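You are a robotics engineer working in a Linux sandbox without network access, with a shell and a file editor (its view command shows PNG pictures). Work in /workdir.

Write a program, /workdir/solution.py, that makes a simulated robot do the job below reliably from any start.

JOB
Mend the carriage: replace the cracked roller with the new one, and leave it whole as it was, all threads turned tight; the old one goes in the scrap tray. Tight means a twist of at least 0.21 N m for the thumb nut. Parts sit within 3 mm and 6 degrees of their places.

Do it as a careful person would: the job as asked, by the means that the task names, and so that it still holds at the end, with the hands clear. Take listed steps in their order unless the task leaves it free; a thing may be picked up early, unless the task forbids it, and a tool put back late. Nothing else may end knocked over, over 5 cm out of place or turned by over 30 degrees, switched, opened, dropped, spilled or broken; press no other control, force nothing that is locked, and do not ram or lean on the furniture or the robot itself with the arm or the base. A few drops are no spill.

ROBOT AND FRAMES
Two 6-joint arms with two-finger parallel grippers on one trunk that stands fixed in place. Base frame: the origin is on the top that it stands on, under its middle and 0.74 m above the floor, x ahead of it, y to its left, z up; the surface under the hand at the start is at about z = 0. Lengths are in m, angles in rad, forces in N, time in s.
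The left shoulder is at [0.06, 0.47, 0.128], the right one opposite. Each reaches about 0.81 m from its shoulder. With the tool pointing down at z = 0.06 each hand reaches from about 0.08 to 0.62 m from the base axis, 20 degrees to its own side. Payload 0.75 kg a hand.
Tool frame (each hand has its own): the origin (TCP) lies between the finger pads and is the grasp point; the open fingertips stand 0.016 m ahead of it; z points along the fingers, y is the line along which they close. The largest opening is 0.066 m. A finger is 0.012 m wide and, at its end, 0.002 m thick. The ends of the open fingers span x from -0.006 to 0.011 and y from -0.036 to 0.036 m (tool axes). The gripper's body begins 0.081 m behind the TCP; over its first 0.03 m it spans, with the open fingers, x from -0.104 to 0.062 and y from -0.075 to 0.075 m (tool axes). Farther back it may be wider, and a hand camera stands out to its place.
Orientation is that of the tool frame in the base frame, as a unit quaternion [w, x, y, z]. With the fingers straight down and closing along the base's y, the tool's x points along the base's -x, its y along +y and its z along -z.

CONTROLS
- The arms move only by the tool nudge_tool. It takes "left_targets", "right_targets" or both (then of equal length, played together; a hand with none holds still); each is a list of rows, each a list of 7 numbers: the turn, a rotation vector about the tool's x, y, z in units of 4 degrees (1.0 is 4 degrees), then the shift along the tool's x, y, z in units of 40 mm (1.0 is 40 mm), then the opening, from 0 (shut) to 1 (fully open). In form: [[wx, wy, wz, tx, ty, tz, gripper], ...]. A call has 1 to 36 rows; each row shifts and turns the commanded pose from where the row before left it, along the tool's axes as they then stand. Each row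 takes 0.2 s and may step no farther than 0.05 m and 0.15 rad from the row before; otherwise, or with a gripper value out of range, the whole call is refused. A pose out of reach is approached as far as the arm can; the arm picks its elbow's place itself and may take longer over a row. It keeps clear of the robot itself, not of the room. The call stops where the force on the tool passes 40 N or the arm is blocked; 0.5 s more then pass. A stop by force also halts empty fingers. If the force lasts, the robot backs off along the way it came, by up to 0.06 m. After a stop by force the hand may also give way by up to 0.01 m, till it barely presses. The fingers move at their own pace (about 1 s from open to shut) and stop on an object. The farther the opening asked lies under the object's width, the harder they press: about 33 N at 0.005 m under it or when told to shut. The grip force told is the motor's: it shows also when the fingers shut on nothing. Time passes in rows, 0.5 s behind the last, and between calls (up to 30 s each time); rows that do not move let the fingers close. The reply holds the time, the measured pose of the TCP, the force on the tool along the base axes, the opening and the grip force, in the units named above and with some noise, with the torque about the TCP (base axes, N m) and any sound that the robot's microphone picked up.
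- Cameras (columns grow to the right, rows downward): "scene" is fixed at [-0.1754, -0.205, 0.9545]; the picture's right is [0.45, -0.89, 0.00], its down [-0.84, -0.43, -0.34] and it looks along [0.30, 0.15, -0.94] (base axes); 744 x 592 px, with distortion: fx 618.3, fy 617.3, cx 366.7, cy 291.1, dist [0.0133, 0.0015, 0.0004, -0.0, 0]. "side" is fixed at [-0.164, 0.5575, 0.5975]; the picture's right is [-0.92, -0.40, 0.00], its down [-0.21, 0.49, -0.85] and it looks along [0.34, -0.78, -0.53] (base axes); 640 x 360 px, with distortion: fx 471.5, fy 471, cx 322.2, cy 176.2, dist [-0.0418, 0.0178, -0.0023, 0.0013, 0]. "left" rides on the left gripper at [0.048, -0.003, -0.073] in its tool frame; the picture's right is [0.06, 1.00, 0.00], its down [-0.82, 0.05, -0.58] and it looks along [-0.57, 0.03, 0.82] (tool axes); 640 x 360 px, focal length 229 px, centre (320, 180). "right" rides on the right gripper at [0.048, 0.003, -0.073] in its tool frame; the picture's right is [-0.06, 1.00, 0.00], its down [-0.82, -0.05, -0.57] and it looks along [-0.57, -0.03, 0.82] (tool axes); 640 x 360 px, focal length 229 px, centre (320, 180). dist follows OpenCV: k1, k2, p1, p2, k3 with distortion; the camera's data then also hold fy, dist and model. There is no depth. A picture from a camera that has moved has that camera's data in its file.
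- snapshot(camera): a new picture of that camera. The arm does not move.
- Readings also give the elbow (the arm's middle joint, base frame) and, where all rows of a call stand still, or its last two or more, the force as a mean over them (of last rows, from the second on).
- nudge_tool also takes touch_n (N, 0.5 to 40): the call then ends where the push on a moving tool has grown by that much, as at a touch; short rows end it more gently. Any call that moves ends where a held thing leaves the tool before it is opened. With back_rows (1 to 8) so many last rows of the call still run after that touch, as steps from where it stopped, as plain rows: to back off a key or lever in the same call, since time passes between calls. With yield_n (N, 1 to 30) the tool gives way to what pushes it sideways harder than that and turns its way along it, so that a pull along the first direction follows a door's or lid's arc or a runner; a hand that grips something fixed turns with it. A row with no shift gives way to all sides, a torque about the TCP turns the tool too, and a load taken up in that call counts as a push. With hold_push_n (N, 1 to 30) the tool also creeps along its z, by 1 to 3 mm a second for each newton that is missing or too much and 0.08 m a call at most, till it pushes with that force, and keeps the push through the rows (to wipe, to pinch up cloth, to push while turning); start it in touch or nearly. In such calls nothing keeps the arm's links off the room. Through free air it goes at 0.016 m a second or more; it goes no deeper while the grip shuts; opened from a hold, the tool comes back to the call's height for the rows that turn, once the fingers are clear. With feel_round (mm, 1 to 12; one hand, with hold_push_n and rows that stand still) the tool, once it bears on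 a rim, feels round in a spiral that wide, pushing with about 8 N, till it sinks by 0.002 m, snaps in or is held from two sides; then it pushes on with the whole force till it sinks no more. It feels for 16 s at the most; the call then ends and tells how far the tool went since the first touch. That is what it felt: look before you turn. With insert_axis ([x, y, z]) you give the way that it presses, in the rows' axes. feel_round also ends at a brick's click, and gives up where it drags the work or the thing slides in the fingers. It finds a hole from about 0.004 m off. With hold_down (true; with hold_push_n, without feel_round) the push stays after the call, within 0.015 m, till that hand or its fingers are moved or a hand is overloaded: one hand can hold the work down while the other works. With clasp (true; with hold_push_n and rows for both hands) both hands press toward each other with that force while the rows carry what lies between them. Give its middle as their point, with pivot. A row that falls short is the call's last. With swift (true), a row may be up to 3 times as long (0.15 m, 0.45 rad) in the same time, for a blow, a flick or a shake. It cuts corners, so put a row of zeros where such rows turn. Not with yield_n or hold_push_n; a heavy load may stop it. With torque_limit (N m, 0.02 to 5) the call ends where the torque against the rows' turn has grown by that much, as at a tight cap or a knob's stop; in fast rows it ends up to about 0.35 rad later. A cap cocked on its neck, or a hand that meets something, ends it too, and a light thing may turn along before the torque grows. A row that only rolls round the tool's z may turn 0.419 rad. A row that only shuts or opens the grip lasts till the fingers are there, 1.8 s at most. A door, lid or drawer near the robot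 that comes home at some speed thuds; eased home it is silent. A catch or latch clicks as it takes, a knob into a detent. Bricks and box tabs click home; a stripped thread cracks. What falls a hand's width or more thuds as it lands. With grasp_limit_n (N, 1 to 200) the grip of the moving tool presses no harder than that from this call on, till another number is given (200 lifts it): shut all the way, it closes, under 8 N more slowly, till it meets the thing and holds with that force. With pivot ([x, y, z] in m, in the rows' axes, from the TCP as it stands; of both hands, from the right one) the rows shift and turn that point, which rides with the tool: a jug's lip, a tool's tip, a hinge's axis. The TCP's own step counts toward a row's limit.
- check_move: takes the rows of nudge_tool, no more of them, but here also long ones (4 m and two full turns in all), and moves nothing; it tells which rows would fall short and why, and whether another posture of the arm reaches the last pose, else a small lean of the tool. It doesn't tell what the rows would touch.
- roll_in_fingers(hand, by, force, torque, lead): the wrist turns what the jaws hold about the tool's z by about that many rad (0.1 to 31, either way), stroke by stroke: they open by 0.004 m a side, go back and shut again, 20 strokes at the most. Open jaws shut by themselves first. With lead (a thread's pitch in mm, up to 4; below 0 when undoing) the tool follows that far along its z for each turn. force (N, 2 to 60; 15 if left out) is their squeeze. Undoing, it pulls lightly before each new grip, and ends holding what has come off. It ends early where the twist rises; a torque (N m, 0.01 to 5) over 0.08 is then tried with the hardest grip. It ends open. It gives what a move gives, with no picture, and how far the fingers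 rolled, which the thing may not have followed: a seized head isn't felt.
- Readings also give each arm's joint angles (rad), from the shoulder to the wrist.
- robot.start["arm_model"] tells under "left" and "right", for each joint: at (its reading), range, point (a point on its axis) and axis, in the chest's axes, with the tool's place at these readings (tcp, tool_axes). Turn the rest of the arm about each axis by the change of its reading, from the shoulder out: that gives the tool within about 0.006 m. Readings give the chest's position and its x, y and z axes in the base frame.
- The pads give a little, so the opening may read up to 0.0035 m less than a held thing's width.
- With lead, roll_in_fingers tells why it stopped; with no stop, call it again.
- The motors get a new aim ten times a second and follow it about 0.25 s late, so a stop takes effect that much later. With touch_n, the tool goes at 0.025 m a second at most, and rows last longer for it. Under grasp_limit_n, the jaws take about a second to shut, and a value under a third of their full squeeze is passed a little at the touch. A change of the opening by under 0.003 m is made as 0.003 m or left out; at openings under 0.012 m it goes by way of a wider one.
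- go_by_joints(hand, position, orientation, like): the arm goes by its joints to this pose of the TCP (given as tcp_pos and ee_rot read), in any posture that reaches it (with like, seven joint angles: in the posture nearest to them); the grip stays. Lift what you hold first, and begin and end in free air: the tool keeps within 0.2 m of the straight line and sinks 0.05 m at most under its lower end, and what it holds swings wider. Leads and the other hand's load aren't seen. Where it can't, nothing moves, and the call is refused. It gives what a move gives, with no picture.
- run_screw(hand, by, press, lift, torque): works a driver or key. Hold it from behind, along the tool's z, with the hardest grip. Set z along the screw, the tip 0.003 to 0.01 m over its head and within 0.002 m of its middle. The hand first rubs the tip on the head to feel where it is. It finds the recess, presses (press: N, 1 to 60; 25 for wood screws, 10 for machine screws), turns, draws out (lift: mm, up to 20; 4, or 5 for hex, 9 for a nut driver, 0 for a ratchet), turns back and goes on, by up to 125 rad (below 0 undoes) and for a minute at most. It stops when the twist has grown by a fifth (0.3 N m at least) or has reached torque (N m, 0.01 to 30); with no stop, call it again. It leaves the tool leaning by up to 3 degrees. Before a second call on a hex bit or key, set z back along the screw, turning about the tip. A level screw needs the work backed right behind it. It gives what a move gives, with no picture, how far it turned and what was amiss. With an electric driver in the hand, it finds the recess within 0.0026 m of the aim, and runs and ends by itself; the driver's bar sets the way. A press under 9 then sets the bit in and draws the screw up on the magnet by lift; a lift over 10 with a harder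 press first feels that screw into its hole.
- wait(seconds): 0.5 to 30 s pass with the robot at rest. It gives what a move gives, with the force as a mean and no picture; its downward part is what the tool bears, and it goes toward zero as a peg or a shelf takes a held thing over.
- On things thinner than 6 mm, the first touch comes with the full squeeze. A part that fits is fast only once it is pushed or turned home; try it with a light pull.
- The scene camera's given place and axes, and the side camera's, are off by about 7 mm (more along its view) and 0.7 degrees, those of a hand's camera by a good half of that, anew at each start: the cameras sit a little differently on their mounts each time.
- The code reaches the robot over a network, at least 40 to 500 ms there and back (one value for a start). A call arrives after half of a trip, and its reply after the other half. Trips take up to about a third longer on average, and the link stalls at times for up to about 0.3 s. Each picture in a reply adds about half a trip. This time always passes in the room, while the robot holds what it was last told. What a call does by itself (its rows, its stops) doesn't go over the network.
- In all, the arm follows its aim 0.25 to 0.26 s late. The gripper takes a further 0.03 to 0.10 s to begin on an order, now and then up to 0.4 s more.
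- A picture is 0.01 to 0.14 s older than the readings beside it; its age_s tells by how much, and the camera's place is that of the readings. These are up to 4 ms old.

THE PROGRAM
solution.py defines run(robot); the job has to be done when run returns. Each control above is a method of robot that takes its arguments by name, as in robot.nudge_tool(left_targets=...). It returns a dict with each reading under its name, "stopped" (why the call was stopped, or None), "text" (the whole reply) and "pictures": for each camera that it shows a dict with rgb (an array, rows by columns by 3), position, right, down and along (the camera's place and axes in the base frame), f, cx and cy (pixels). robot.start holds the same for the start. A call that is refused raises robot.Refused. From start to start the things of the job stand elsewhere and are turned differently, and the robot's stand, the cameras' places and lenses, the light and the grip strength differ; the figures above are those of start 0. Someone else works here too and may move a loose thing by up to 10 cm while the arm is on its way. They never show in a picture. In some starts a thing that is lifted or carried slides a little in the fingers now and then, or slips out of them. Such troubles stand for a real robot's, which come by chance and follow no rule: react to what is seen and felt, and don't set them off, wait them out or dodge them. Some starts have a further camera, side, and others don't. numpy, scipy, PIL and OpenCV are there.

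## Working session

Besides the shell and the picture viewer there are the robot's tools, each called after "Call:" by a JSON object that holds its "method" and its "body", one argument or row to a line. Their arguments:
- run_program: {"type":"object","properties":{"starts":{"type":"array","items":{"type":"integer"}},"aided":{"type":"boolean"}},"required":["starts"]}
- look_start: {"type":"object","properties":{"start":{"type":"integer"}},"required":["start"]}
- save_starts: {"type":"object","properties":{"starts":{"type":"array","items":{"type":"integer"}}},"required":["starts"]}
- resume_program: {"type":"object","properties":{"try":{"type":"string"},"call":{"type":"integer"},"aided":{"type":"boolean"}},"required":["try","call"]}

Start 0 reads:
t: 0.0
left_tcp_pos: [0.3394, 0.0943, 0.2157]
left_ee_rot: [-0.007, 0.004, 1.0, 0.009]
left_contact_force: [-0.3, -0.4, 0.4]
left_torque: [0.03, 0.01, 0.01]
left_opening: 0.066
left_grasp_force: 0.1
left_joint angles: [0.93, 0.412, 0.0, 1.037, 0.002, 1.714, 0.923]
left_elbow: [0.164, 0.3299, 0.3791]
right_tcp_pos: [0.362, -0.2095, 0.2171]
right_ee_rot: [-0.007, -0.002, 1.0, -0.007]
right_contact_force: [0.4, -0.1, -0.2]
right_torque: [0.0, 0.03, -0.03]
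right_opening: 0.066
right_grasp_force: 0.1
right_joint angles: [0.712, 0.147, 0.0, 1.422, 0.0, 1.593, 0.709]
right_elbow: [0.138, -0.403, 0.4161]
chest position: [0.0001, 0.0001, 0.128]
chest axes: [[1.0, 0.0, 0.0], [0.0, 1.0, 0.0], [0.0, 0.0, 1.0]]
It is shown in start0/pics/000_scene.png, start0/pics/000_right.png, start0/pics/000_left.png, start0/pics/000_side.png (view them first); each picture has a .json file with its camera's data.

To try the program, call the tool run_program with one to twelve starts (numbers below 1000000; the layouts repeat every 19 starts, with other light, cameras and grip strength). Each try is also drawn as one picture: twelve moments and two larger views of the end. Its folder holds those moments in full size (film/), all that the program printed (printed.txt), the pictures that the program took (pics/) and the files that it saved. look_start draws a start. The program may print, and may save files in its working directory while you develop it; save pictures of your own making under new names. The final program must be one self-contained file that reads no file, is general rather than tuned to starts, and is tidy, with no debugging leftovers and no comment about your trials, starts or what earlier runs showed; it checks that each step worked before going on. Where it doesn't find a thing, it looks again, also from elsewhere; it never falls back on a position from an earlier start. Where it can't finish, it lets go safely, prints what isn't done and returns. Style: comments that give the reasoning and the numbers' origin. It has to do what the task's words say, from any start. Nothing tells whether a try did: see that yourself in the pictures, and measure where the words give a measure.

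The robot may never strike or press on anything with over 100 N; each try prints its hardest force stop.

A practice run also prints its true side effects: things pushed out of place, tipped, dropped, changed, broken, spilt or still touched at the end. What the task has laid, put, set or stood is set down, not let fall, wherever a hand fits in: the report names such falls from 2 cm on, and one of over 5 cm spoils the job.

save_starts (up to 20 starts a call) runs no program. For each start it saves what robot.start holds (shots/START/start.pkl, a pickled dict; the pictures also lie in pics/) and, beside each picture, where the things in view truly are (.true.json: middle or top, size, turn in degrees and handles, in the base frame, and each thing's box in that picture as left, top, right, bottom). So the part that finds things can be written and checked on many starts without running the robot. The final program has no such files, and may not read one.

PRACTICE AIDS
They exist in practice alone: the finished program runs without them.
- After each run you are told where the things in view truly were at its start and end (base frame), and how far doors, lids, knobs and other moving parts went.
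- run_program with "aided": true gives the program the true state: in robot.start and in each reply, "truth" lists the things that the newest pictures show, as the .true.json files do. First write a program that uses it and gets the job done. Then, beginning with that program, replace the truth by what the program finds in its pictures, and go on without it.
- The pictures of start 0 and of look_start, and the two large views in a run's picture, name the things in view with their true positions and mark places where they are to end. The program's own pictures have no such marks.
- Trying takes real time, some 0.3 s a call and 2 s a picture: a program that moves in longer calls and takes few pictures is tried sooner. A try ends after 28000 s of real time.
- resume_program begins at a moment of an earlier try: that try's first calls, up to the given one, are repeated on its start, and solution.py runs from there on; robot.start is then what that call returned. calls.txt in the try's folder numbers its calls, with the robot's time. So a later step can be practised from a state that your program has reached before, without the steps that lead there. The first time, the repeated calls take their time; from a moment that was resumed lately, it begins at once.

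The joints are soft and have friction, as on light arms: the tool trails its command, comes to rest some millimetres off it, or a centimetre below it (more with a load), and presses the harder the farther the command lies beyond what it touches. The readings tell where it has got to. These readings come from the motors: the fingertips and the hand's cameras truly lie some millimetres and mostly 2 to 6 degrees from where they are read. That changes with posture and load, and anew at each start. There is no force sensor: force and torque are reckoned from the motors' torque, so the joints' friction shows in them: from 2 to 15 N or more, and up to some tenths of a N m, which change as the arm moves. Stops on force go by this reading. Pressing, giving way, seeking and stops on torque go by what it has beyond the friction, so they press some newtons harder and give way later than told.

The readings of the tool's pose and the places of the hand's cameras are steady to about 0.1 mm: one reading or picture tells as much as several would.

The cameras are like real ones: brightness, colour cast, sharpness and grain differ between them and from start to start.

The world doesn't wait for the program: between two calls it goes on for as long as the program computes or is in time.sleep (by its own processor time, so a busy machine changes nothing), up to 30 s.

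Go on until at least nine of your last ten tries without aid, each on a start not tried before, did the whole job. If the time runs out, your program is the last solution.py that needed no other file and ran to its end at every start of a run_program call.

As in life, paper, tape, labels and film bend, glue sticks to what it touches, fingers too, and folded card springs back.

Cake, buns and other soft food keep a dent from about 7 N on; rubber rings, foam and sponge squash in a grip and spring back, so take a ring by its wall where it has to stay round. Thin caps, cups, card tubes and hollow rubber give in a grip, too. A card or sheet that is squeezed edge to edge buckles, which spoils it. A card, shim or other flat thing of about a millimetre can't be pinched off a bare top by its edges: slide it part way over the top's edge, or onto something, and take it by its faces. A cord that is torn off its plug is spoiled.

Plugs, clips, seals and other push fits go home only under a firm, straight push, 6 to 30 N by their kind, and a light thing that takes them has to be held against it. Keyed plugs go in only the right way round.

```bash
cd /workdir; ls -laR . | head -60; for f in start0/pics/*.json; do echo $f; cat $f; echo; done; nproc; free -g; python3 -c "import cv2, scipy, numpy; print(cv2.__version__, scipy.__version__, numpy.__version__)"
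```

```text
.:
total 16
drwxr-xr-x  4 agent agent 4096 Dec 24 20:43 .
drwxr-xr-x 22 root  root  4096 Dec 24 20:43 ..
drwxr-xr-x  2 agent agent 4096 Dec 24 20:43 pics
drwxr-xr-x  3 agent agent 4096 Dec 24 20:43 start0

./pics:
total 8
drwxr-xr-x 2 agent agent 4096 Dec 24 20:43 .
drwxr-xr-x 4 agent agent 4096 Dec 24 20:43 ..

./start0:
total 12
drwxr-xr-x 3 agent agent 4096 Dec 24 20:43 .
drwxr-xr-x 4 agent agent 4096 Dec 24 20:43 ..
drwxr-xr-x 2 agent agent 4096 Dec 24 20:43 pics

./start0/pics:
total 1588
drwxr-xr-x 2 agent agent   4096 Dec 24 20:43 .
drwxr-xr-x 3 agent agent   4096 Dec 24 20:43 ..
-rw-r--r-- 1 agent agent    197 Jan  1  1970 000_left.json
-rw-r--r-- 1 agent agent 286033 Jan  1  1970 000_left.png
-rw-r--r-- 1 agent agent    200 Jan  1  1970 000_right.json
-rw-r--r-- 1 agent agent 294260 Jan  1  1970 000_right.png
-rw-r--r-- 1 agent agent    272 Jan  1  1970 000_scene.json
-rw-r--r-- 1 agent agent 666924 Jan  1  1970 000_scene.png
-rw-r--r-- 1 agent agent    276 Jan  1  1970 000_side.json
-rw-r--r-- 1 agent agent 350865 Jan  1  1970 000_side.png
start0/pics/000_left.json
{"position": [0.2923, 0.0905, 0.2898], "right": [-0.0514, 0.9985, 0.0175], "down": [0.8245, 0.0325, 0.565], "along": [0.5637, 0.0435, -0.8248], "f": 229.3, "cx": 320.0, "cy": 180.0, "age_s": 0.026}
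start0/pics/000_right.json
{"position": [0.3154, -0.2056, 0.2914], "right": [0.0571, 0.9983, -0.0145], "down": [0.8248, -0.039, 0.5641], "along": [0.5625, -0.0442, -0.8257], "f": 229.3, "cx": 320.0, "cy": 180.0, "age_s": 0.023}
start0/pics/000_scene.json
{"position": [-0.1754, -0.205, 0.9545], "right": [0.452, -0.892, 0.0], "down": [-0.8402, -0.4258, -0.3359], "along": [0.2997, 0.1518, -0.9419], "f": 618.3, "cx": 366.7, "cy": 291.1, "fy": 617.3, "dist": [0.0133, 0.0015, 0.0004, -0.0, 0], "model": "radial", "age_s": 0.089}
start0/pics/000_side.json
{"position": [-0.164, 0.5575, 0.5975], "right": [-0.915, -0.4035, 0.0], "down": [-0.2142, 0.4856, -0.8475], "along": [0.342, -0.7755, -0.5307], "f": 471.5, "cx": 322.2, "cy": 176.2, "fy": 471.0, "dist": [-0.0418, 0.0178, -0.0023, 0.0013, 0], "model": "radial", "age_s": 0.093}
2
               total        used        free      shared  buff/cache   available
Mem:               3           0           3           0           0           3
Swap:              0           0           0
4.12.0 1.16.1 2.3.5
```

View /workdir/start0/pics/000_scene.png

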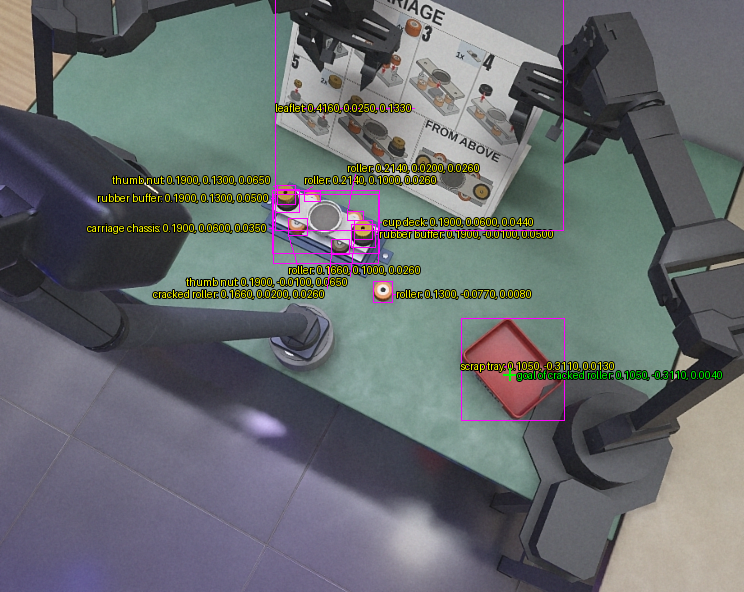

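View /workdir/start0/pics/000_right.png

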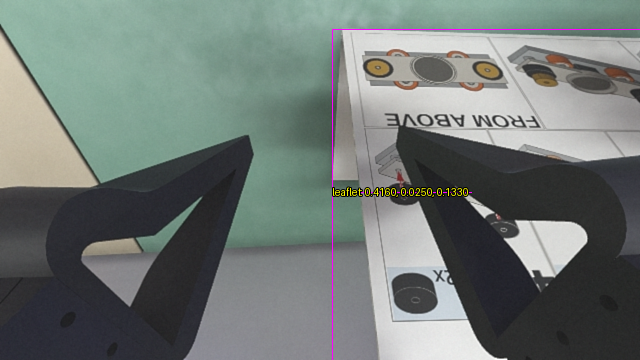

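View /workdir/start0/pics/000_left.png

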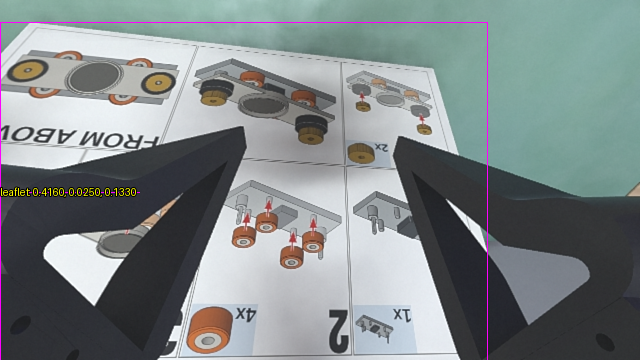

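View /workdir/start0/pics/000_side.png

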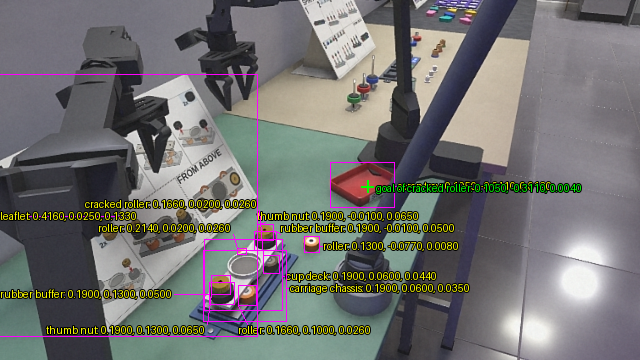

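Call:
{"method": "save_starts", "body": {
  "starts": [0,1,2,3,4,5,6,7,8,9,10,11,12,13,14,15,16,17,18]
}}

```text
shots/0: start.pkl, pics/000_scene.true.json, pics/000_right.true.json, pics/000_left.true.json, pics/000_side.true.json
shots/1: start.pkl, pics/000_scene.true.json, pics/000_right.true.json, pics/000_left.true.json, pics/000_side.true.json
shots/2: start.pkl, pics/000_scene.true.json, pics/000_right.true.json, pics/000_left.true.json, pics/000_side.true.json
shots/3: start.pkl, pics/000_scene.true.json, pics/000_right.true.json, pics/000_left.true.json, pics/000_side.true.json
shots/4: start.pkl, pics/000_scene.true.json, pics/000_right.true.json, pics/000_left.true.json, pics/000_side.true.json
shots/5: start.pkl, pics/000_scene.true.json, pics/000_right.true.json, pics/000_left.true.json, pics/000_side.true.json
shots/6: start.pkl, pics/000_scene.true.json, pics/000_right.true.json, pics/000_left.true.json, pics/000_side.true.json
shots/7: start.pkl, pics/000_scene.true.json, pics/000_right.true.json, pics/000_left.true.json, pics/000_side.true.json
shots/8: start.pkl, pics/000_scene.true.json, pics/000_right.true.json, pics/000_left.true.json, pics/000_side.true.json
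shots/9: start.pkl, pics/000_scene.true.json, pics/000_right.true.json, pics/000_left.true.json, pics/000_side.true.json
shots/10: start.pkl, pics/000_scene.true.json, pics/000_right.true.json, pics/000_left.true.json, pics/000_side.true.json
shots/11: start.pkl, pics/000_scene.true.json, pics/000_right.true.json, pics/000_left.true.json, pics/000_side.true.json
start 12: the simulator could not run this start; take another
shots/13: start.pkl, pics/000_scene.true.json, pics/000_right.true.json, pics/000_left.true.json, pics/000_side.true.json
shots/14: start.pkl, pics/000_scene.true.json, pics/000_right.true.json, pics/000_left.true.json, pics/000_side.true.json
shots/15: start.pkl, pics/000_scene.true.json, pics/000_right.true.json, pics/000_left.true.json, pics/000_side.true.json
shots/16: start.pkl, pics/000_scene.true.json, pics/000_right.true.json, pics/000_left.true.json, pics/000_side.true.json
shots/17: start.pkl, pics/000_scene.true.json, pics/000_right.true.json, pics/000_left.true.json, pics/000_side.true.json
shots/18: start.pkl, pics/000_scene.true.json, pics/000_right.true.json, pics/000_left.true.json, pics/000_side.true.json
```

```bash
cd /workdir; ls shots/0 shots/0/pics; cat shots/0/pics/000_scene.true.json; python3 -c "
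import pickle
d=pickle.load(open('shots/0/start.pkl','rb'))
for k,v in d.items():
    if k=='pictures':
        for c,p in v.items(): print(c,{a:(b.shape if a=='rgb' else b) for a,b in p.items()})
    else: print(k,':',v)
"
```

```text
shots/0:
pics
start.pkl

shots/0/pics:
000_left.json
000_left.png
000_left.true.json
000_right.json
000_right.png
000_right.true.json
000_scene.json
000_scene.png
000_scene.true.json
000_side.json
000_side.png
000_side.true.json
{"time_s": 0.0, "things": [{"name": "roller", "centre": [0.166, 0.1, 0.026], "size": [0.03, 0.03, 0.017], "yaw": -90.0, "tilt": 0, "foot_top_z": [0.018, 0.035], "box": [288, 218, 307, 235]}, {"name": "roller", "centre": [0.214, 0.1, 0.026], "size": [0.03, 0.03, 0.017], "yaw": -90.0, "tilt": 0, "foot_top_z": [0.018, 0.035], "box": [304, 191, 320, 201]}, {"name": "roller", "centre": [0.13, -0.077, 0.008], "size": [0.03, 0.03, 0.017], "yaw": -24.0, "tilt": 0, "foot_top_z": [0.0, 0.017], "box": [373, 281, 392, 302]}, {"name": "roller", "centre": [0.214, 0.02, 0.026], "size": [0.03, 0.03, 0.017], "yaw": -90.0, "tilt": 0, "foot_top_z": [0.018, 0.035], "box": [347, 211, 363, 220]}, {"name": "cup deck", "centre": [0.19, 0.06, 0.044], "size": [0.174, 0.058, 0.016], "yaw": -90.0, "tilt": 0, "foot_top_z": [0.036, 0.052], "box": [272, 190, 379, 253]}, {"name": "rubber buffer", "centre": [0.19, 0.13, 0.05], "size": [0.038, 0.038, 0.014], "yaw": -90.0, "tilt": 0, "foot_top_z": [0.043, 0.057], "box": [275, 189, 299, 212]}, {"name": "rubber buffer", "centre": [0.19, -0.01, 0.05], "size": [0.038, 0.038, 0.014], "yaw": -90.0, "tilt": 0, "foot_top_z": [0.043, 0.057], "box": [351, 224, 375, 247]}, {"name": "thumb nut", "centre": [0.19, 0.13, 0.065], "size": [0.028, 0.028, 0.016], "yaw": -90.0, "tilt": 0, "foot_top_z": [0.057, 0.073],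 "box": [277, 185, 295, 204]}, {"name": "thumb nut", "centre": [0.19, -0.01, 0.065], "size": [0.028, 0.028, 0.016], "yaw": -90.0, "tilt": 0, "foot_top_z": [0.057, 0.073], "box": [354, 220, 372, 239]}, {"name": "cracked roller", "centre": [0.166, 0.02, 0.026], "size": [0.03, 0.03, 0.017], "yaw": -90.0, "tilt": 0, "foot_top_z": [0.018, 0.035], "box": [331, 239, 349, 254]}, {"name": "w scrap", "top": [0.105, -0.311, 0.004], "size": [0.124, 0.094], "yaw": -115.0}, {"name": "leaflet", "centre": [0.416, 0.025, 0.133], "size": [0.42, 0.193, 0.265], "yaw": -94.0, "tilt": 0, "foot_top_z": [0.0, 0.265], "box": [275, -11, 563, 230]}, {"name": "carriage chassis", "centre": [0.19, 0.06, 0.035], "size": [0.166, 0.066, 0.058], "yaw": -90.0, "tilt": 0, "foot_top_z": [0.006, 0.064], "box": [273, 194, 378, 263]}, {"name": "scrap tray", "centre": [0.105, -0.311, 0.013], "size": [0.13, 0.1, 0.026], "yaw": -115.0, "tilt": 0, "foot_top_z": [0.0, 0.026], "box": [461, 318, 564, 420]}]}stopped : None
text : t: 0.0
left_tcp_pos: [0.3394, 0.0943, 0.2157]
left_ee_rot: [-0.007, 0.004, 1.0, 0.009]
left_contact_force: [-0.3, -0.4, 0.4]
left_torque: [0.03, 0.01, 0.01]
left_opening: 0.066
left_grasp_force: 0.1
left_joint angles: [0.93, 0.412, 0.0, 1.037, 0.002, 1.714, 0.923]
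left_elbow: [0.164, 0.3299, 0.3791]
right_tcp_pos: [0.362, -0.2095, 0.2171]
right_ee_rot: [-0.007, -0.002, 1.0, -0.007]
right_contact_force: [0.4, -0.1, -0.2]
right_torque: [0.0, 0.03, -0.03]
right_opening: 0.066
right_grasp_force: 0.1
right_joint angles: [0.712, 0.147, 0.0, 1.422, 0.0, 1.593, 0.709]
right_elbow: [0.138, -0.403, 0.4161]
chest position: [0.0001, 0.0001, 0.128]
chest axes: [[1.0, 0.0, 0.0], [0.0, 1.0, 0.0], [0.0, 0.0, 1.0]]
t : 0.0
left_tcp_pos : [0.3394, 0.0943, 0.2157]
left_ee_rot : [-0.007, 0.004, 1.0, 0.009]
left_contact_force : [-0.3, -0.4, 0.4]
left_torque : [0.03, 0.01, 0.01]
left_opening : 0.066
left_grasp_force : 0.1
left_joint angles : [0.93, 0.412, 0.0, 1.037, 0.002, 1.714, 0.923]
left_elbow : [0.164, 0.3299, 0.3791]
right_tcp_pos : [0.362, -0.2095, 0.2171]
right_ee_rot : [-0.007, -0.002, 1.0, -0.007]
right_contact_force : [0.4, -0.1, -0.2]
right_torque : [0.0, 0.03, -0.03]
right_opening : 0.066
right_grasp_force : 0.1
right_joint angles : [0.712, 0.147, 0.0, 1.422, 0.0, 1.593, 0.709]
right_elbow : [0.138, -0.403, 0.4161]
chest position : [0.0001, 0.0001, 0.128]
chest axes : [[1.0, 0.0, 0.0], [0.0, 1.0, 0.0], [0.0, 0.0, 1.0]]
scene {'position': array([-0.1754, -0.205 ,  0.9545]), 'right': array([ 0.452, -0.892,  0.   ]), 'down': array([-0.8402, -0.4258, -0.3359]), 'along': array([ 0.2997,  0.1518, -0.9419]), 'f': 618.3, 'cx': 366.7, 'cy': 291.1, 'fy': 617.3, 'dist': array([ 0.0133,  0.0015,  0.0004, -0.    ,  0.    ]), 'model': 'radial', 'age_s': 0.089, 'rgb': (592, 744, 3)}
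right {'position': array([ 0.3154, -0.2056,  0.2914]), 'right': array([ 0.0571,  0.9983, -0.0145]), 'down': array([ 0.8248, -0.039 ,  0.5641]), 'along': array([ 0.5625, -0.0442, -0.8257]), 'f': 229.3, 'cx': 320.0, 'cy': 180.0, 'age_s': 0.023, 'rgb': (360, 640, 3)}
left {'position': array([0.2923, 0.0905, 0.2898]), 'right': array([-0.0514,  0.9985,  0.0175]), 'down': array([0.8245, 0.0325, 0.565 ]), 'along': array([ 0.5637,  0.0435, -0.8248]), 'f': 229.3, 'cx': 320.0, 'cy': 180.0, 'age_s': 0.026, 'rgb': (360, 640, 3)}
side {'position': array([-0.164 ,  0.5575,  0.5975]), 'right': array([-0.915 , -0.4035,  0.    ]), 'down': array([-0.2142,  0.4856, -0.8475]), 'along': array([ 0.342 , -0.7755, -0.5307]), 'f': 471.5, 'cx': 322.2, 'cy': 176.2, 'fy': 471.0, 'dist': array([-0.0418,  0.0178, -0.0023,  0.0013,  0.    ]), 'model': 'radial', 'age_s': 0.093, 'rgb': (360, 640, 3)}
arm_model : {'left': {'at': [0.93096, 0.41242, 0.0, 1.03673, 0.00122, 1.71444, 0.92276], 'range': [[-3.05433, 3.05433], [-1.81514, 1.22173], [0.0, 0.0], [0.03491, 3.10669], [-3.05433, 3.05433], [-1.8326, 2.19911], [-3.05433, 3.05433]], 'point': [[0.06, 0.47, -0.048], [0.06, 0.47, 0.0], [0.06, 0.47, 0.0], [0.1644, 0.3298, 0.251], [0.2829, 0.1705, 0.2753], [0.3422, 0.0909, 0.2875], [0.3407, 0.0927, 0.1827]], 'axis': [[0.0, 0.0, -1.0], [0.8022, 0.5971, 0.0], [0.0, 0.0, 0.0], [0.8022, 0.5971, 0.0], [-0.5927, 0.7962, -0.1214], [0.8023, 0.597, -0.0012], [0.014, -0.0169, 0.9998]], 'slides': [False, False, False, False, False, False, False], 'tcp': [0.3395, 0.0943, 0.0878], 'tool_axes': [[-0.9999, 0.0074, 0.0133], [0.0076, 0.9998, 0.0168], [-0.0132, 0.0169, -0.9998]]}, 'right': {'at': [0.71244, 0.14643, 0.0, 1.42175, -0.00035, 1.59401, 0.70825], 'range': [[-3.05433, 3.05433], [-1.81514, 1.22173], [0.0, 0.0], [0.03491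, 3.10669], [-3.05433, 3.05433], [-1.8326, 2.19911], [-3.05433, 3.05433]], 'point': [[0.06, -0.47, -0.048], [0.06, -0.47, 0.0], [0.06, -0.47, 0.0], [0.1377, -0.4029, 0.2881], [0.2891, -0.2721, 0.2887], [0.3648, -0.2068, 0.2889], [0.3632, -0.2082, 0.1842]], 'axis': [[0.0, 0.0, 1.0], [-0.6536, 0.7568, 0.0], [0.0, 0.0, 0.0], [-0.6536, 0.7568, 0.0], [0.7568, 0.6536, 0.0026], [-0.6536, 0.7568, -0.0004], [-0.0153, -0.0137, -0.9998]], 'slides': [False, False, False, False, False, False, False], 'tcp': [0.3618, -0.2095, 0.0892], 'tool_axes': [[-0.9999, -0.0033, 0.0145], [-0.0035, 0.9999, -0.0137], [-0.0145, -0.0137, -0.9998]]}}
```

```bash
cd /workdir; python3 -c "
import pickle, json, glob, numpy as np
for s in range(19):
    try: d=pickle.load(open(f'shots/{s}/start.pkl','rb'))
    except: continue
    t=json.load(open(f'shots/{s}/pics/000_scene.true.json'))['things']
    print('==',s,list(d['pictures']), d['left_tcp_pos'], d['right_tcp_pos'], d['pictures']['scene']['position'], d['pictures']['scene']['f'], d['pictures']['scene']['rgb'].shape, d['chest position'], d['arm_model']['left']['point'][0], d['arm_model']['right']['point'][0])
    for x in t:
        if x['name'] in ('w scrap',): continue
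        print('   ',x['name'],x.get('centre'),x['size'],x['yaw'])
"
```

```text
== 0 ['scene', 'right', 'left', 'side'] [0.3394, 0.0943, 0.2157] [0.362, -0.2095, 0.2171] [-0.1754 -0.205   0.9545] 618.3 (592, 744, 3) [0.0001, 0.0001, 0.128] [0.06, 0.47, -0.048] [0.06, -0.47, -0.048]
    roller [0.166, 0.1, 0.026] [0.03, 0.03, 0.017] -90.0
    roller [0.214, 0.1, 0.026] [0.03, 0.03, 0.017] -90.0
    roller [0.13, -0.077, 0.008] [0.03, 0.03, 0.017] -24.0
    roller [0.214, 0.02, 0.026] [0.03, 0.03, 0.017] -90.0
    cup deck [0.19, 0.06, 0.044] [0.174, 0.058, 0.016] -90.0
    rubber buffer [0.19, 0.13, 0.05] [0.038, 0.038, 0.014] -90.0
    rubber buffer [0.19, -0.01, 0.05] [0.038, 0.038, 0.014] -90.0
    thumb nut [0.19, 0.13, 0.065] [0.028, 0.028, 0.016] -90.0
    thumb nut [0.19, -0.01, 0.065] [0.028, 0.028, 0.016] -90.0
    cracked roller [0.166, 0.02, 0.026] [0.03, 0.03, 0.017] -90.0
    leaflet [0.416, 0.025, 0.133] [0.42, 0.193, 0.265] -94.0
    carriage chassis [0.19, 0.06, 0.035] [0.166, 0.066, 0.058] -90.0
    scrap tray [0.105, -0.311, 0.013] [0.13, 0.1, 0.026] -115.0
== 1 ['scene', 'right', 'left', 'side'] [0.3383, 0.098, 0.2156] [0.3648, -0.2021, 0.2167] [ 0.006  -0.0505  0.9939] 759.8 (592, 744, 3) [0.0, -0.0001, 0.1281] [0.06, 0.47, -0.048] [0.06, -0.47, -0.048]
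    roller [0.166, 0.1, 0.026] [0.03, 0.03, 0.017] -90.0
    roller [0.214, 0.1, 0.026] [0.03, 0.03, 0.017] -90.0
    roller [0.252, -0.097, 0.008] [0.03, 0.03, 0.017] -123.0
    roller [0.214, 0.02, 0.026] [0.03, 0.03, 0.017] -90.0
    cup deck [0.19, 0.06, 0.044] [0.174, 0.058, 0.016] -90.0
    rubber buffer [0.19, 0.13, 0.05] [0.038, 0.038, 0.014] -90.0
    rubber buffer [0.19, -0.01, 0.05] [0.038, 0.038, 0.014] -90.0
    thumb nut [0.19, 0.13, 0.065] [0.028, 0.028, 0.016] -90.0
    thumb nut [0.19, -0.01, 0.065] [0.028, 0.028, 0.016] -90.0
    cracked roller [0.166, 0.02, 0.026] [0.03, 0.03, 0.017] -90.0
    leaflet [0.46, 0.122, 0.133] [0.42, 0.193, 0.265] -74.0
    scrap tray [0.288, -0.245, 0.013] [0.13, 0.1, 0.026] -67.0
    carriage chassis [0.19, 0.06, 0.035] [0.166, 0.066, 0.058] -90.0
== 2 ['scene', 'right', 'left', 'side'] [0.3382, 0.1001, 0.2155] [0.3662, -0.1993, 0.2172] [-0.0334 -0.0797  1.0253] 631.4 (592, 744, 3) [-0.0, -0.0001, 0.128] [0.06, 0.47, -0.048] [0.06, -0.47, -0.048]
    roller [0.166, 0.1, 0.026] [0.03, 0.03, 0.017] -90.0
    roller [0.214, 0.1, 0.026] [0.03, 0.03, 0.017] -90.0
    roller [0.134, -0.087, 0.008] [0.03, 0.03, 0.017] -109.0
    roller [0.214, 0.02, 0.026] [0.03, 0.03, 0.017] -90.0
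    cup deck [0.19, 0.06, 0.044] [0.174, 0.058, 0.016] -90.0
    rubber buffer [0.19, 0.13, 0.05] [0.038, 0.038, 0.014] -90.0
    rubber buffer [0.19, -0.01, 0.05] [0.038, 0.038, 0.014] -90.0
    thumb nut [0.19, 0.13, 0.065] [0.028, 0.028, 0.016] -90.0
    thumb nut [0.19, -0.01, 0.065] [0.028, 0.028, 0.016] -90.0
    cracked roller [0.166, 0.02, 0.026] [0.03, 0.03, 0.017] -90.0
    leaflet [0.496, 0.018, 0.133] [0.42, 0.193, 0.265] -98.0
    carriage chassis [0.19, 0.06, 0.035] [0.166, 0.066, 0.058] -90.0
    scrap tray [0.064, -0.232, 0.013] [0.13, 0.1, 0.026] -61.0
== 3 ['scene', 'right', 'left', 'side'] [0.358, 0.2149, 0.2165] [0.3245, -0.1374, 0.2465] [-0.0208  0.0205  1.0427] 659.9 (592, 744, 3) [0.0001, 0.0002, 0.128] [0.06, 0.47, -0.048] [0.06, -0.47, -0.048]
    roller [0.166, 0.1, 0.026] [0.03, 0.03, 0.017] -90.0
    roller [0.214, 0.1, 0.026] [0.03, 0.03, 0.017] -90.0
    roller [0.082, 0.03, 0.008] [0.03, 0.03, 0.017] 119.0
    roller [0.214, 0.02, 0.026] [0.03, 0.03, 0.017] -90.0
    cup deck [0.19, 0.06, 0.044] [0.174, 0.058, 0.016] -90.0
    rubber buffer [0.19, 0.13, 0.05] [0.038, 0.038, 0.014] -90.0
    rubber buffer [0.19, -0.01, 0.05] [0.038, 0.038, 0.014] -90.0
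    thumb nut [0.19, 0.13, 0.065] [0.028, 0.028, 0.016] -90.0
    thumb nut [0.19, -0.01, 0.065] [0.028, 0.028, 0.016] -90.0
    cracked roller [0.166, 0.02, 0.026] [0.03, 0.03, 0.017] -90.0
    leaflet [0.435, 0.177, 0.133] [0.42, 0.193, 0.265] -103.0
    carriage chassis [0.19, 0.06, 0.035] [0.166, 0.066, 0.058] -90.0
    scrap tray [0.118, -0.182, 0.013] [0.13, 0.1, 0.026] 141.0
== 4 ['scene', 'right', 'left', 'side'] [0.3113, 0.1683, 0.2791] [0.3256, -0.1336, 0.2161] [0.2388 0.0627 0.9599] 624.6 (592, 744, 3) [-0.0, 0.0001, 0.128] [0.06, 0.47, -0.048] [0.06, -0.47, -0.048]
    roller [0.166, 0.1, 0.026] [0.03, 0.03, 0.017] -90.0
    roller [0.214, 0.1, 0.026] [0.03, 0.03, 0.017] -90.0
    roller [0.297, 0.106, 0.008] [0.03, 0.03, 0.017] -116.0
    roller [0.214, 0.02, 0.026] [0.03, 0.03, 0.017] -90.0
    cup deck [0.19, 0.06, 0.044] [0.174, 0.058, 0.016] -90.0
    rubber buffer [0.19, 0.13, 0.05] [0.038, 0.038, 0.014] -90.0
    rubber buffer [0.19, -0.01, 0.05] [0.038, 0.038, 0.014] -90.0
    thumb nut [0.19, 0.13, 0.065] [0.028, 0.028, 0.016] -90.0
    thumb nut [0.19, -0.01, 0.065] [0.028, 0.028, 0.016] -90.0
    cracked roller [0.166, 0.02, 0.026] [0.03, 0.03, 0.017] -90.0
    scrap tray [0.261, -0.201, 0.013] [0.13, 0.1, 0.026] -92.0
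    leaflet [0.486, 0.034, 0.133] [0.42, 0.193, 0.265] -87.0
    carriage chassis [0.19, 0.06, 0.035] [0.166, 0.066, 0.058] -90.0
== 5 ['scene', 'right', 'left', 'side'] [0.2878, -0.0037, 0.2163] [0.3334, -0.4042, 0.2601] [-0.1954 -0.1244  0.9337] 789.3 (592, 744, 3) [0.0, -0.0001, 0.1279] [0.06, 0.47, -0.048] [0.06, -0.47, -0.048]
    roller [0.166, 0.05, 0.026] [0.03, 0.03, 0.017] -90.0
    roller [0.214, 0.05, 0.026] [0.03, 0.03, 0.017] -90.0
    roller [0.173, -0.246, 0.008] [0.03, 0.03, 0.017] -166.0
    roller [0.214, -0.03, 0.026] [0.03, 0.03, 0.017] -90.0
    cup deck [0.19, 0.01, 0.044] [0.174, 0.058, 0.016] -90.0
    rubber buffer [0.19, 0.08, 0.05] [0.038, 0.038, 0.014] -90.0
    rubber buffer [0.19, -0.06, 0.05] [0.038, 0.038, 0.014] -90.0
    thumb nut [0.19, 0.08, 0.065] [0.028, 0.028, 0.016] -90.0
    thumb nut [0.19, -0.06, 0.065] [0.028, 0.028, 0.016] -90.0
    cracked roller [0.166, -0.03, 0.026] [0.03, 0.03, 0.017] -90.0
    leaflet [0.389, -0.004, 0.133] [0.42, 0.193, 0.265] -79.0
    carriage chassis [0.19, 0.01, 0.035] [0.166, 0.066, 0.058] -90.0
    scrap tray [0.256, -0.372, 0.013] [0.13, 0.1, 0.026] -90.0
    green measure body [0.28, -0.775, 0.048] [0.056, 0.042, 0.096] -102.0
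== 6 ['scene', 'right', 'left', 'side'] [0.3964, 0.4694, 0.2783] [0.2933, -0.4497, 0.2851] [-0.3448 -0.1406  1.4422] 796.3 (592, 744, 3) [0.0001, 0.0002, 0.1278] [0.06, 0.47, -0.048] [0.06, -0.47, -0.048]
    roller [0.166, 0.0, 0.026] [0.03, 0.03, 0.017] -90.0
    roller [0.214, 0.0, 0.026] [0.03, 0.03, 0.017] -90.0
    roller [0.217, -0.223, 0.008] [0.03, 0.03, 0.017] 40.0
    roller [0.214, -0.08, 0.026] [0.03, 0.03, 0.017] -90.0
    cup deck [0.19, -0.04, 0.044] [0.174, 0.058, 0.016] -90.0
    rubber buffer [0.19, 0.03, 0.05] [0.038, 0.038, 0.014] -90.0
    rubber buffer [0.19, -0.11, 0.05] [0.038, 0.038, 0.014] -90.0
    thumb nut [0.19, 0.03, 0.065] [0.028, 0.028, 0.016] -90.0
    thumb nut [0.19, -0.11, 0.065] [0.028, 0.028, 0.016] -90.0
    cracked roller [0.166, -0.08, 0.026] [0.03, 0.03, 0.017] -90.0
== 7 ['scene', 'right', 'left', 'side'] [0.3713, 0.1911, 0.2168] [0.3208, -0.1461, 0.2631] [-0.1716  0.1029  1.0448] 733.7 (592, 744, 3) [0.0002, 0.0001, 0.1279] [0.06, 0.47, -0.048] [0.06, -0.47, -0.048]
    roller [0.166, 0.1, 0.026] [0.03, 0.03, 0.017] -90.0
    roller [0.214, 0.1, 0.026] [0.03, 0.03, 0.017] -90.0
    roller [0.064, 0.082, 0.008] [0.03, 0.03, 0.017] 132.0
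    roller [0.214, 0.02, 0.026] [0.03, 0.03, 0.017] -90.0
    cup deck [0.19, 0.06, 0.044] [0.174, 0.058, 0.016] -90.0
    rubber buffer [0.19, 0.13, 0.05] [0.038, 0.038, 0.014] -90.0
    rubber buffer [0.19, -0.01, 0.05] [0.038, 0.038, 0.014] -90.0
    thumb nut [0.19, 0.13, 0.065] [0.028, 0.028, 0.016] -90.0
    thumb nut [0.19, -0.01, 0.065] [0.028, 0.028, 0.016] -90.0
    cracked roller [0.166, 0.02, 0.026] [0.03, 0.03, 0.017] -90.0
    leaflet [0.388, 0.172, 0.133] [0.42, 0.193, 0.265] -99.0
    scrap tray [0.32, -0.231, 0.013] [0.13, 0.1, 0.026] -60.0
    carriage chassis [0.19, 0.06, 0.035] [0.166, 0.066, 0.058] -90.0
== 8 ['scene', 'right', 'left', 'side'] [0.2851, 0.0454, 0.2686] [0.2894, -0.2035, 0.3051] [-0.2371 -0.2702  1.3159] 796.3 (592, 744, 3) [0.0, -0.0001, 0.128] [0.06, 0.47, -0.048] [0.06, -0.47, -0.048]
    roller [0.166, 0.1, 0.026] [0.03, 0.03, 0.017] -90.0
    roller [0.214, 0.1, 0.026] [0.03, 0.03, 0.017] -90.0
    roller [0.073, -0.182, 0.008] [0.03, 0.03, 0.017] -26.0
    roller [0.214, 0.02, 0.026] [0.03, 0.03, 0.017] -90.0
    cup deck [0.19, 0.06, 0.044] [0.174, 0.058, 0.016] -90.0
    rubber buffer [0.19, 0.13, 0.05] [0.038, 0.038, 0.014] -90.0
    rubber buffer [0.19, -0.01, 0.05] [0.038, 0.038, 0.014] -90.0
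    thumb nut [0.19, 0.13, 0.065] [0.028, 0.028, 0.016] -90.0
    thumb nut [0.19, -0.01, 0.065] [0.028, 0.028, 0.016] -90.0
    cracked roller [0.166, 0.02, 0.026] [0.03, 0.03, 0.017] -90.0
    leaflet [0.436, 0.155, 0.133] [0.42, 0.193, 0.265] -83.0
    carriage chassis [0.19, 0.06, 0.035] [0.166, 0.066, 0.058] -90.0
    scrap tray [0.203, -0.267, 0.013] [0.13, 0.1, 0.026] -82.0
== 9 ['scene', 'right', 'left', 'side'] [0.396, 0.4689, 0.27] [0.4082, -0.4112, 0.2764] [-0.1658  0.0741  1.0946] 636.9 (592, 744, 3) [-0.0001, 0.0001, 0.128] [0.06, 0.47, -0.048] [0.06, -0.47, -0.048]
    roller [0.166, 0.05, 0.026] [0.03, 0.03, 0.017] -90.0
    roller [0.214, 0.05, 0.026] [0.03, 0.03, 0.017] -90.0
    roller [0.148, -0.187, 0.008] [0.03, 0.03, 0.017] -180.0
    roller [0.214, -0.03, 0.026] [0.03, 0.03, 0.017] -90.0
    cup deck [0.19, 0.01, 0.044] [0.174, 0.058, 0.016] -90.0
    rubber buffer [0.19, 0.08, 0.05] [0.038, 0.038, 0.014] -90.0
    rubber buffer [0.19, -0.06, 0.05] [0.038, 0.038, 0.014] -90.0
    thumb nut [0.19, 0.08, 0.065] [0.028, 0.028, 0.016] -90.0
    thumb nut [0.19, -0.06, 0.065] [0.028, 0.028, 0.016] -90.0
    cracked roller [0.166, -0.03, 0.026] [0.03, 0.03, 0.017] -90.0
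    scrap tray [0.298, -0.365, 0.013] [0.13, 0.1, 0.026] -82.0
    leaflet [0.451, 0.085, 0.133] [0.42, 0.193, 0.265] -95.0
== 10 ['scene', 'right', 'left', 'side'] [0.3362, 0.1065, 0.2511] [0.299, -0.1884, 0.2757] [-0.1492  0.1002  1.0308] 729.7 (592, 744, 3) [-0.0, -0.0, 0.128] [0.06, 0.47, -0.048] [0.06, -0.47, -0.048]
    roller [0.166, 0.1, 0.026] [0.03, 0.03, 0.017] -90.0
    roller [0.214, 0.1, 0.026] [0.03, 0.03, 0.017] -90.0
    roller [0.272, -0.041, 0.008] [0.03, 0.03, 0.017] -139.0
    roller [0.214, 0.02, 0.026] [0.03, 0.03, 0.017] -90.0
    cup deck [0.19, 0.06, 0.044] [0.174, 0.058, 0.016] -90.0
    rubber buffer [0.19, 0.13, 0.05] [0.038, 0.038, 0.014] -90.0
    rubber buffer [0.19, -0.01, 0.05] [0.038, 0.038, 0.014] -90.0
    thumb nut [0.19, 0.13, 0.065] [0.028, 0.028, 0.016] -90.0
    thumb nut [0.19, -0.01, 0.065] [0.028, 0.028, 0.016] -90.0
    cracked roller [0.166, 0.02, 0.026] [0.03, 0.03, 0.017] -90.0
    leaflet [0.444, 0.186, 0.133] [0.42, 0.193, 0.265] -93.0
    carriage chassis [0.19, 0.06, 0.035] [0.166, 0.066, 0.058] -90.0
    scrap tray [0.293, -0.305, 0.013] [0.13, 0.1, 0.026] -126.0
== 11 ['scene', 'right', 'left', 'side'] [0.2877, 0.0031, 0.2146] [0.3194, -0.3133, 0.246] [ 0.072  -0.1642  0.977 ] 577.5 (592, 744, 3) [0.0002, -0.0001, 0.128] [0.06, 0.47, -0.048] [0.06, -0.47, -0.048]
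    roller [0.166, 0.05, 0.026] [0.03, 0.03, 0.017] -90.0
    roller [0.214, 0.05, 0.026] [0.03, 0.03, 0.017] -90.0
    roller [0.277, -0.093, 0.008] [0.03, 0.03, 0.017] 71.0
    roller [0.214, -0.03, 0.026] [0.03, 0.03, 0.017] -90.0
    cup deck [0.19, 0.01, 0.044] [0.174, 0.058, 0.016] -90.0
    rubber buffer [0.19, 0.08, 0.05] [0.038, 0.038, 0.014] -90.0
    rubber buffer [0.19, -0.06, 0.05] [0.038, 0.038, 0.014] -90.0
    thumb nut [0.19, 0.08, 0.065] [0.028, 0.028, 0.016] -90.0
    thumb nut [0.19, -0.06, 0.065] [0.028, 0.028, 0.016] -90.0
    cracked roller [0.166, -0.03, 0.026] [0.03, 0.03, 0.017] -90.0
    carriage chassis [0.19, 0.01, 0.035] [0.166, 0.066, 0.058] -90.0
    leaflet [0.474, -0.108, 0.133] [0.42, 0.193, 0.265] -80.0
    scrap tray [0.099, -0.299, 0.013] [0.13, 0.1, 0.026] -122.0
== 13 ['scene', 'right', 'left', 'side'] [0.3173, 0.1538, 0.217] [0.2794, -0.0685, 0.2486] [ 0.0382 -0.1074  0.9629] 642.3 (592, 744, 3) [0.0001, 0.0, 0.128] [0.06, 0.47, -0.048] [0.06, -0.47, -0.048]
    roller [0.166, 0.1, 0.026] [0.03, 0.03, 0.017] -90.0
    roller [0.214, 0.1, 0.026] [0.03, 0.03, 0.017] -90.0
    roller [0.315, 0.182, 0.008] [0.03, 0.03, 0.017] -26.0
    roller [0.214, 0.02, 0.026] [0.03, 0.03, 0.017] -90.0
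    cup deck [0.19, 0.06, 0.044] [0.174, 0.058, 0.016] -90.0
    rubber buffer [0.19, 0.13, 0.05] [0.038, 0.038, 0.014] -90.0
    rubber buffer [0.19, -0.01, 0.05] [0.038, 0.038, 0.014] -90.0
    thumb nut [0.19, 0.13, 0.065] [0.028, 0.028, 0.016] -90.0
    thumb nut [0.19, -0.01, 0.065] [0.028, 0.028, 0.016] -90.0
    cracked roller [0.166, 0.02, 0.026] [0.03, 0.03, 0.017] -90.0
    leaflet [0.516, 0.062, 0.133] [0.42, 0.193, 0.265] -88.0
    carriage chassis [0.19, 0.06, 0.035] [0.166, 0.066, 0.058] -90.0
    scrap tray [0.224, -0.179, 0.013] [0.13, 0.1, 0.026] 0.0
== 14 ['scene', 'right', 'left', 'side'] [0.287, 0.0099, 0.2155] [0.3226, -0.323, 0.2822] [ 0.0312 -0.1311  0.9722] 649.7 (592, 744, 3) [-0.0001, 0.0001, 0.128] [0.06, 0.47, -0.048] [0.06, -0.47, -0.048]
    roller [0.166, 0.0, 0.026] [0.03, 0.03, 0.017] -90.0
    roller [0.214, 0.0, 0.026] [0.03, 0.03, 0.017] -90.0
    roller [0.3, -0.067, 0.008] [0.03, 0.03, 0.017] -153.0
    roller [0.214, -0.08, 0.026] [0.03, 0.03, 0.017] -90.0
    cup deck [0.19, -0.04, 0.044] [0.174, 0.058, 0.016] -90.0
    rubber buffer [0.19, 0.03, 0.05] [0.038, 0.038, 0.014] -90.0
    rubber buffer [0.19, -0.11, 0.05] [0.038, 0.038, 0.014] -90.0
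    thumb nut [0.19, 0.03, 0.065] [0.028, 0.028, 0.016] -90.0
    thumb nut [0.19, -0.11, 0.065] [0.028, 0.028, 0.016] -90.0
    cracked roller [0.166, -0.08, 0.026] [0.03, 0.03, 0.017] -90.0
    carriage chassis [0.19, -0.04, 0.035] [0.166, 0.066, 0.058] -90.0
    leaflet [0.501, -0.107, 0.133] [0.42, 0.193, 0.265] -95.0
    scrap tray [0.129, -0.244, 0.013] [0.13, 0.1, 0.026] 74.0
== 15 ['scene', 'right', 'left', 'side'] [0.3962, 0.469, 0.2797] [0.3388, -0.4687, 0.2869] [-0.2305 -0.06    1.1492] 551.8 (592, 744, 3) [-0.0003, -0.0002, 0.1279] [0.06, 0.47, -0.048] [0.06, -0.47, -0.048]
    roller [0.166, 0.0, 0.026] [0.03, 0.03, 0.017] -90.0
    roller [0.214, 0.0, 0.026] [0.03, 0.03, 0.017] -90.0
    roller [0.016, -0.139, 0.008] [0.03, 0.03, 0.017] 154.0
    roller [0.214, -0.08, 0.026] [0.03, 0.03, 0.017] -90.0
    cup deck [0.19, -0.04, 0.044] [0.174, 0.058, 0.016] -90.0
    rubber buffer [0.19, 0.03, 0.05] [0.038, 0.038, 0.014] -90.0
    rubber buffer [0.19, -0.11, 0.05] [0.038, 0.038, 0.014] -90.0
    thumb nut [0.19, 0.03, 0.065] [0.028, 0.028, 0.016] -90.0
    thumb nut [0.19, -0.11, 0.065] [0.028, 0.028, 0.016] -90.0
    cracked roller [0.166, -0.08, 0.026] [0.03, 0.03, 0.017] -90.0
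    green measure body [0.28, -0.825, 0.048] [0.056, 0.042, 0.096] -102.0
    scrap tray [0.061, -0.267, 0.013] [0.13, 0.1, 0.026] 84.0
== 16 ['scene', 'right', 'left', 'side'] [0.3348, 0.1121, 0.2159] [0.3165, -0.1561, 0.2171] [-0.1915 -0.1062  0.9098] 687.0 (592, 744, 3) [0.0, 0.0001, 0.1279] [0.06, 0.47, -0.048] [0.06, -0.47, -0.048]
    roller [0.166, 0.1, 0.026] [0.03, 0.03, 0.017] -90.0
    roller [0.214, 0.1, 0.026] [0.03, 0.03, 0.017] -90.0
    roller [0.092, -0.122, 0.008] [0.03, 0.03, 0.017] -180.0
    roller [0.214, 0.02, 0.026] [0.03, 0.03, 0.017] -90.0
    cup deck [0.19, 0.06, 0.044] [0.174, 0.058, 0.016] -90.0
    rubber buffer [0.19, 0.13, 0.05] [0.038, 0.038, 0.014] -90.0
    rubber buffer [0.19, -0.01, 0.05] [0.038, 0.038, 0.014] -90.0
    thumb nut [0.19, 0.13, 0.065] [0.028, 0.028, 0.016] -90.0
    thumb nut [0.19, -0.01, 0.065] [0.028, 0.028, 0.016] -90.0
    cracked roller [0.166, 0.02, 0.026] [0.03, 0.03, 0.017] -90.0
    scrap tray [0.243, -0.176, 0.013] [0.13, 0.1, 0.026] 126.0
    leaflet [0.46, -0.038, 0.133] [0.42, 0.193, 0.265] -94.0
    carriage chassis [0.19, 0.06, 0.035] [0.166, 0.066, 0.058] -90.0
== 17 ['scene', 'right', 'left', 'side'] [0.3943, 0.4694, 0.2019] [0.2767, -0.3499, 0.3365] [1.8870e-01 8.0000e-04 1.1181e+00] 586.6 (592, 744, 3) [0.0001, -0.0001, 0.128] [0.06, 0.47, -0.048] [0.06, -0.47, -0.048]
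    roller [0.116, 0.0, 0.026] [0.03, 0.03, 0.017] -90.0
    roller [0.164, 0.0, 0.026] [0.03, 0.03, 0.017] -90.0
    roller [0.112, -0.251, 0.008] [0.03, 0.03, 0.017] -39.0
    roller [0.164, -0.08, 0.026] [0.03, 0.03, 0.017] -90.0
    cup deck [0.14, -0.04, 0.044] [0.174, 0.058, 0.016] -90.0
    rubber buffer [0.14, 0.03, 0.05] [0.038, 0.038, 0.014] -90.0
    rubber buffer [0.14, -0.11, 0.05] [0.038, 0.038, 0.014] -90.0
    thumb nut [0.14, 0.03, 0.065] [0.028, 0.028, 0.016] -90.0
    thumb nut [0.14, -0.11, 0.065] [0.028, 0.028, 0.016] -90.0
    cracked roller [0.116, -0.08, 0.026] [0.03, 0.03, 0.017] -90.0
    scrap tray [0.243, -0.29, 0.013] [0.13, 0.1, 0.026] -113.0
    leaflet [0.417, 0.077, 0.133] [0.42, 0.193, 0.265] -85.0
== 18 ['scene', 'right', 'left', 'side'] [0.3313, 0.123, 0.2649] [0.3183, -0.1527, 0.2747] [-0.032  -0.1262  0.9836] 617.2 (592, 744, 3) [0.0, 0.0, 0.128] [0.06, 0.47, -0.048] [0.06, -0.47, -0.048]
    roller [0.166, 0.1, 0.026] [0.03, 0.03, 0.017] -90.0
    roller [0.214, 0.1, 0.026] [0.03, 0.03, 0.017] -90.0
    roller [0.081, -0.168, 0.008] [0.03, 0.03, 0.017] -70.0
    roller [0.214, 0.02, 0.026] [0.03, 0.03, 0.017] -90.0
    cup deck [0.19, 0.06, 0.044] [0.174, 0.058, 0.016] -90.0
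    rubber buffer [0.19, 0.13, 0.05] [0.038, 0.038, 0.014] -90.0
    rubber buffer [0.19, -0.01, 0.05] [0.038, 0.038, 0.014] -90.0
    thumb nut [0.19, 0.13, 0.065] [0.028, 0.028, 0.016] -90.0
    thumb nut [0.19, -0.01, 0.065] [0.028, 0.028, 0.016] -90.0
    cracked roller [0.166, 0.02, 0.026] [0.03, 0.03, 0.017] -90.0
    leaflet [0.43, 0.164, 0.133] [0.42, 0.193, 0.265] -70.0
    carriage chassis [0.19, 0.06, 0.035] [0.166, 0.066, 0.058] -90.0
    scrap tray [0.215, -0.254, 0.013] [0.13, 0.1, 0.026] -94.0
```

```bash
cd /workdir; mkdir -p view; python3 -c "
import cv2, numpy as np, os
ims=[]
for s in range(19):
    p=f'shots/{s}/pics/000_scene.png'
    if not os.path.exists(p): continue
    im=cv2.imread(p); im=cv2.resize(im,(620,493)); cv2.putText(im,str(s),(10,30),0,1,(0,255,255),2); ims.append(im)
for k in range(2):
    a=ims[k*9:(k+1)*9]
    cv2.imwrite(f'view/m{k}.png',np.vstack([np.hstack(a[i*3:i*3+3]) for i in range(3)]))
"
```

```text
(no output)
```

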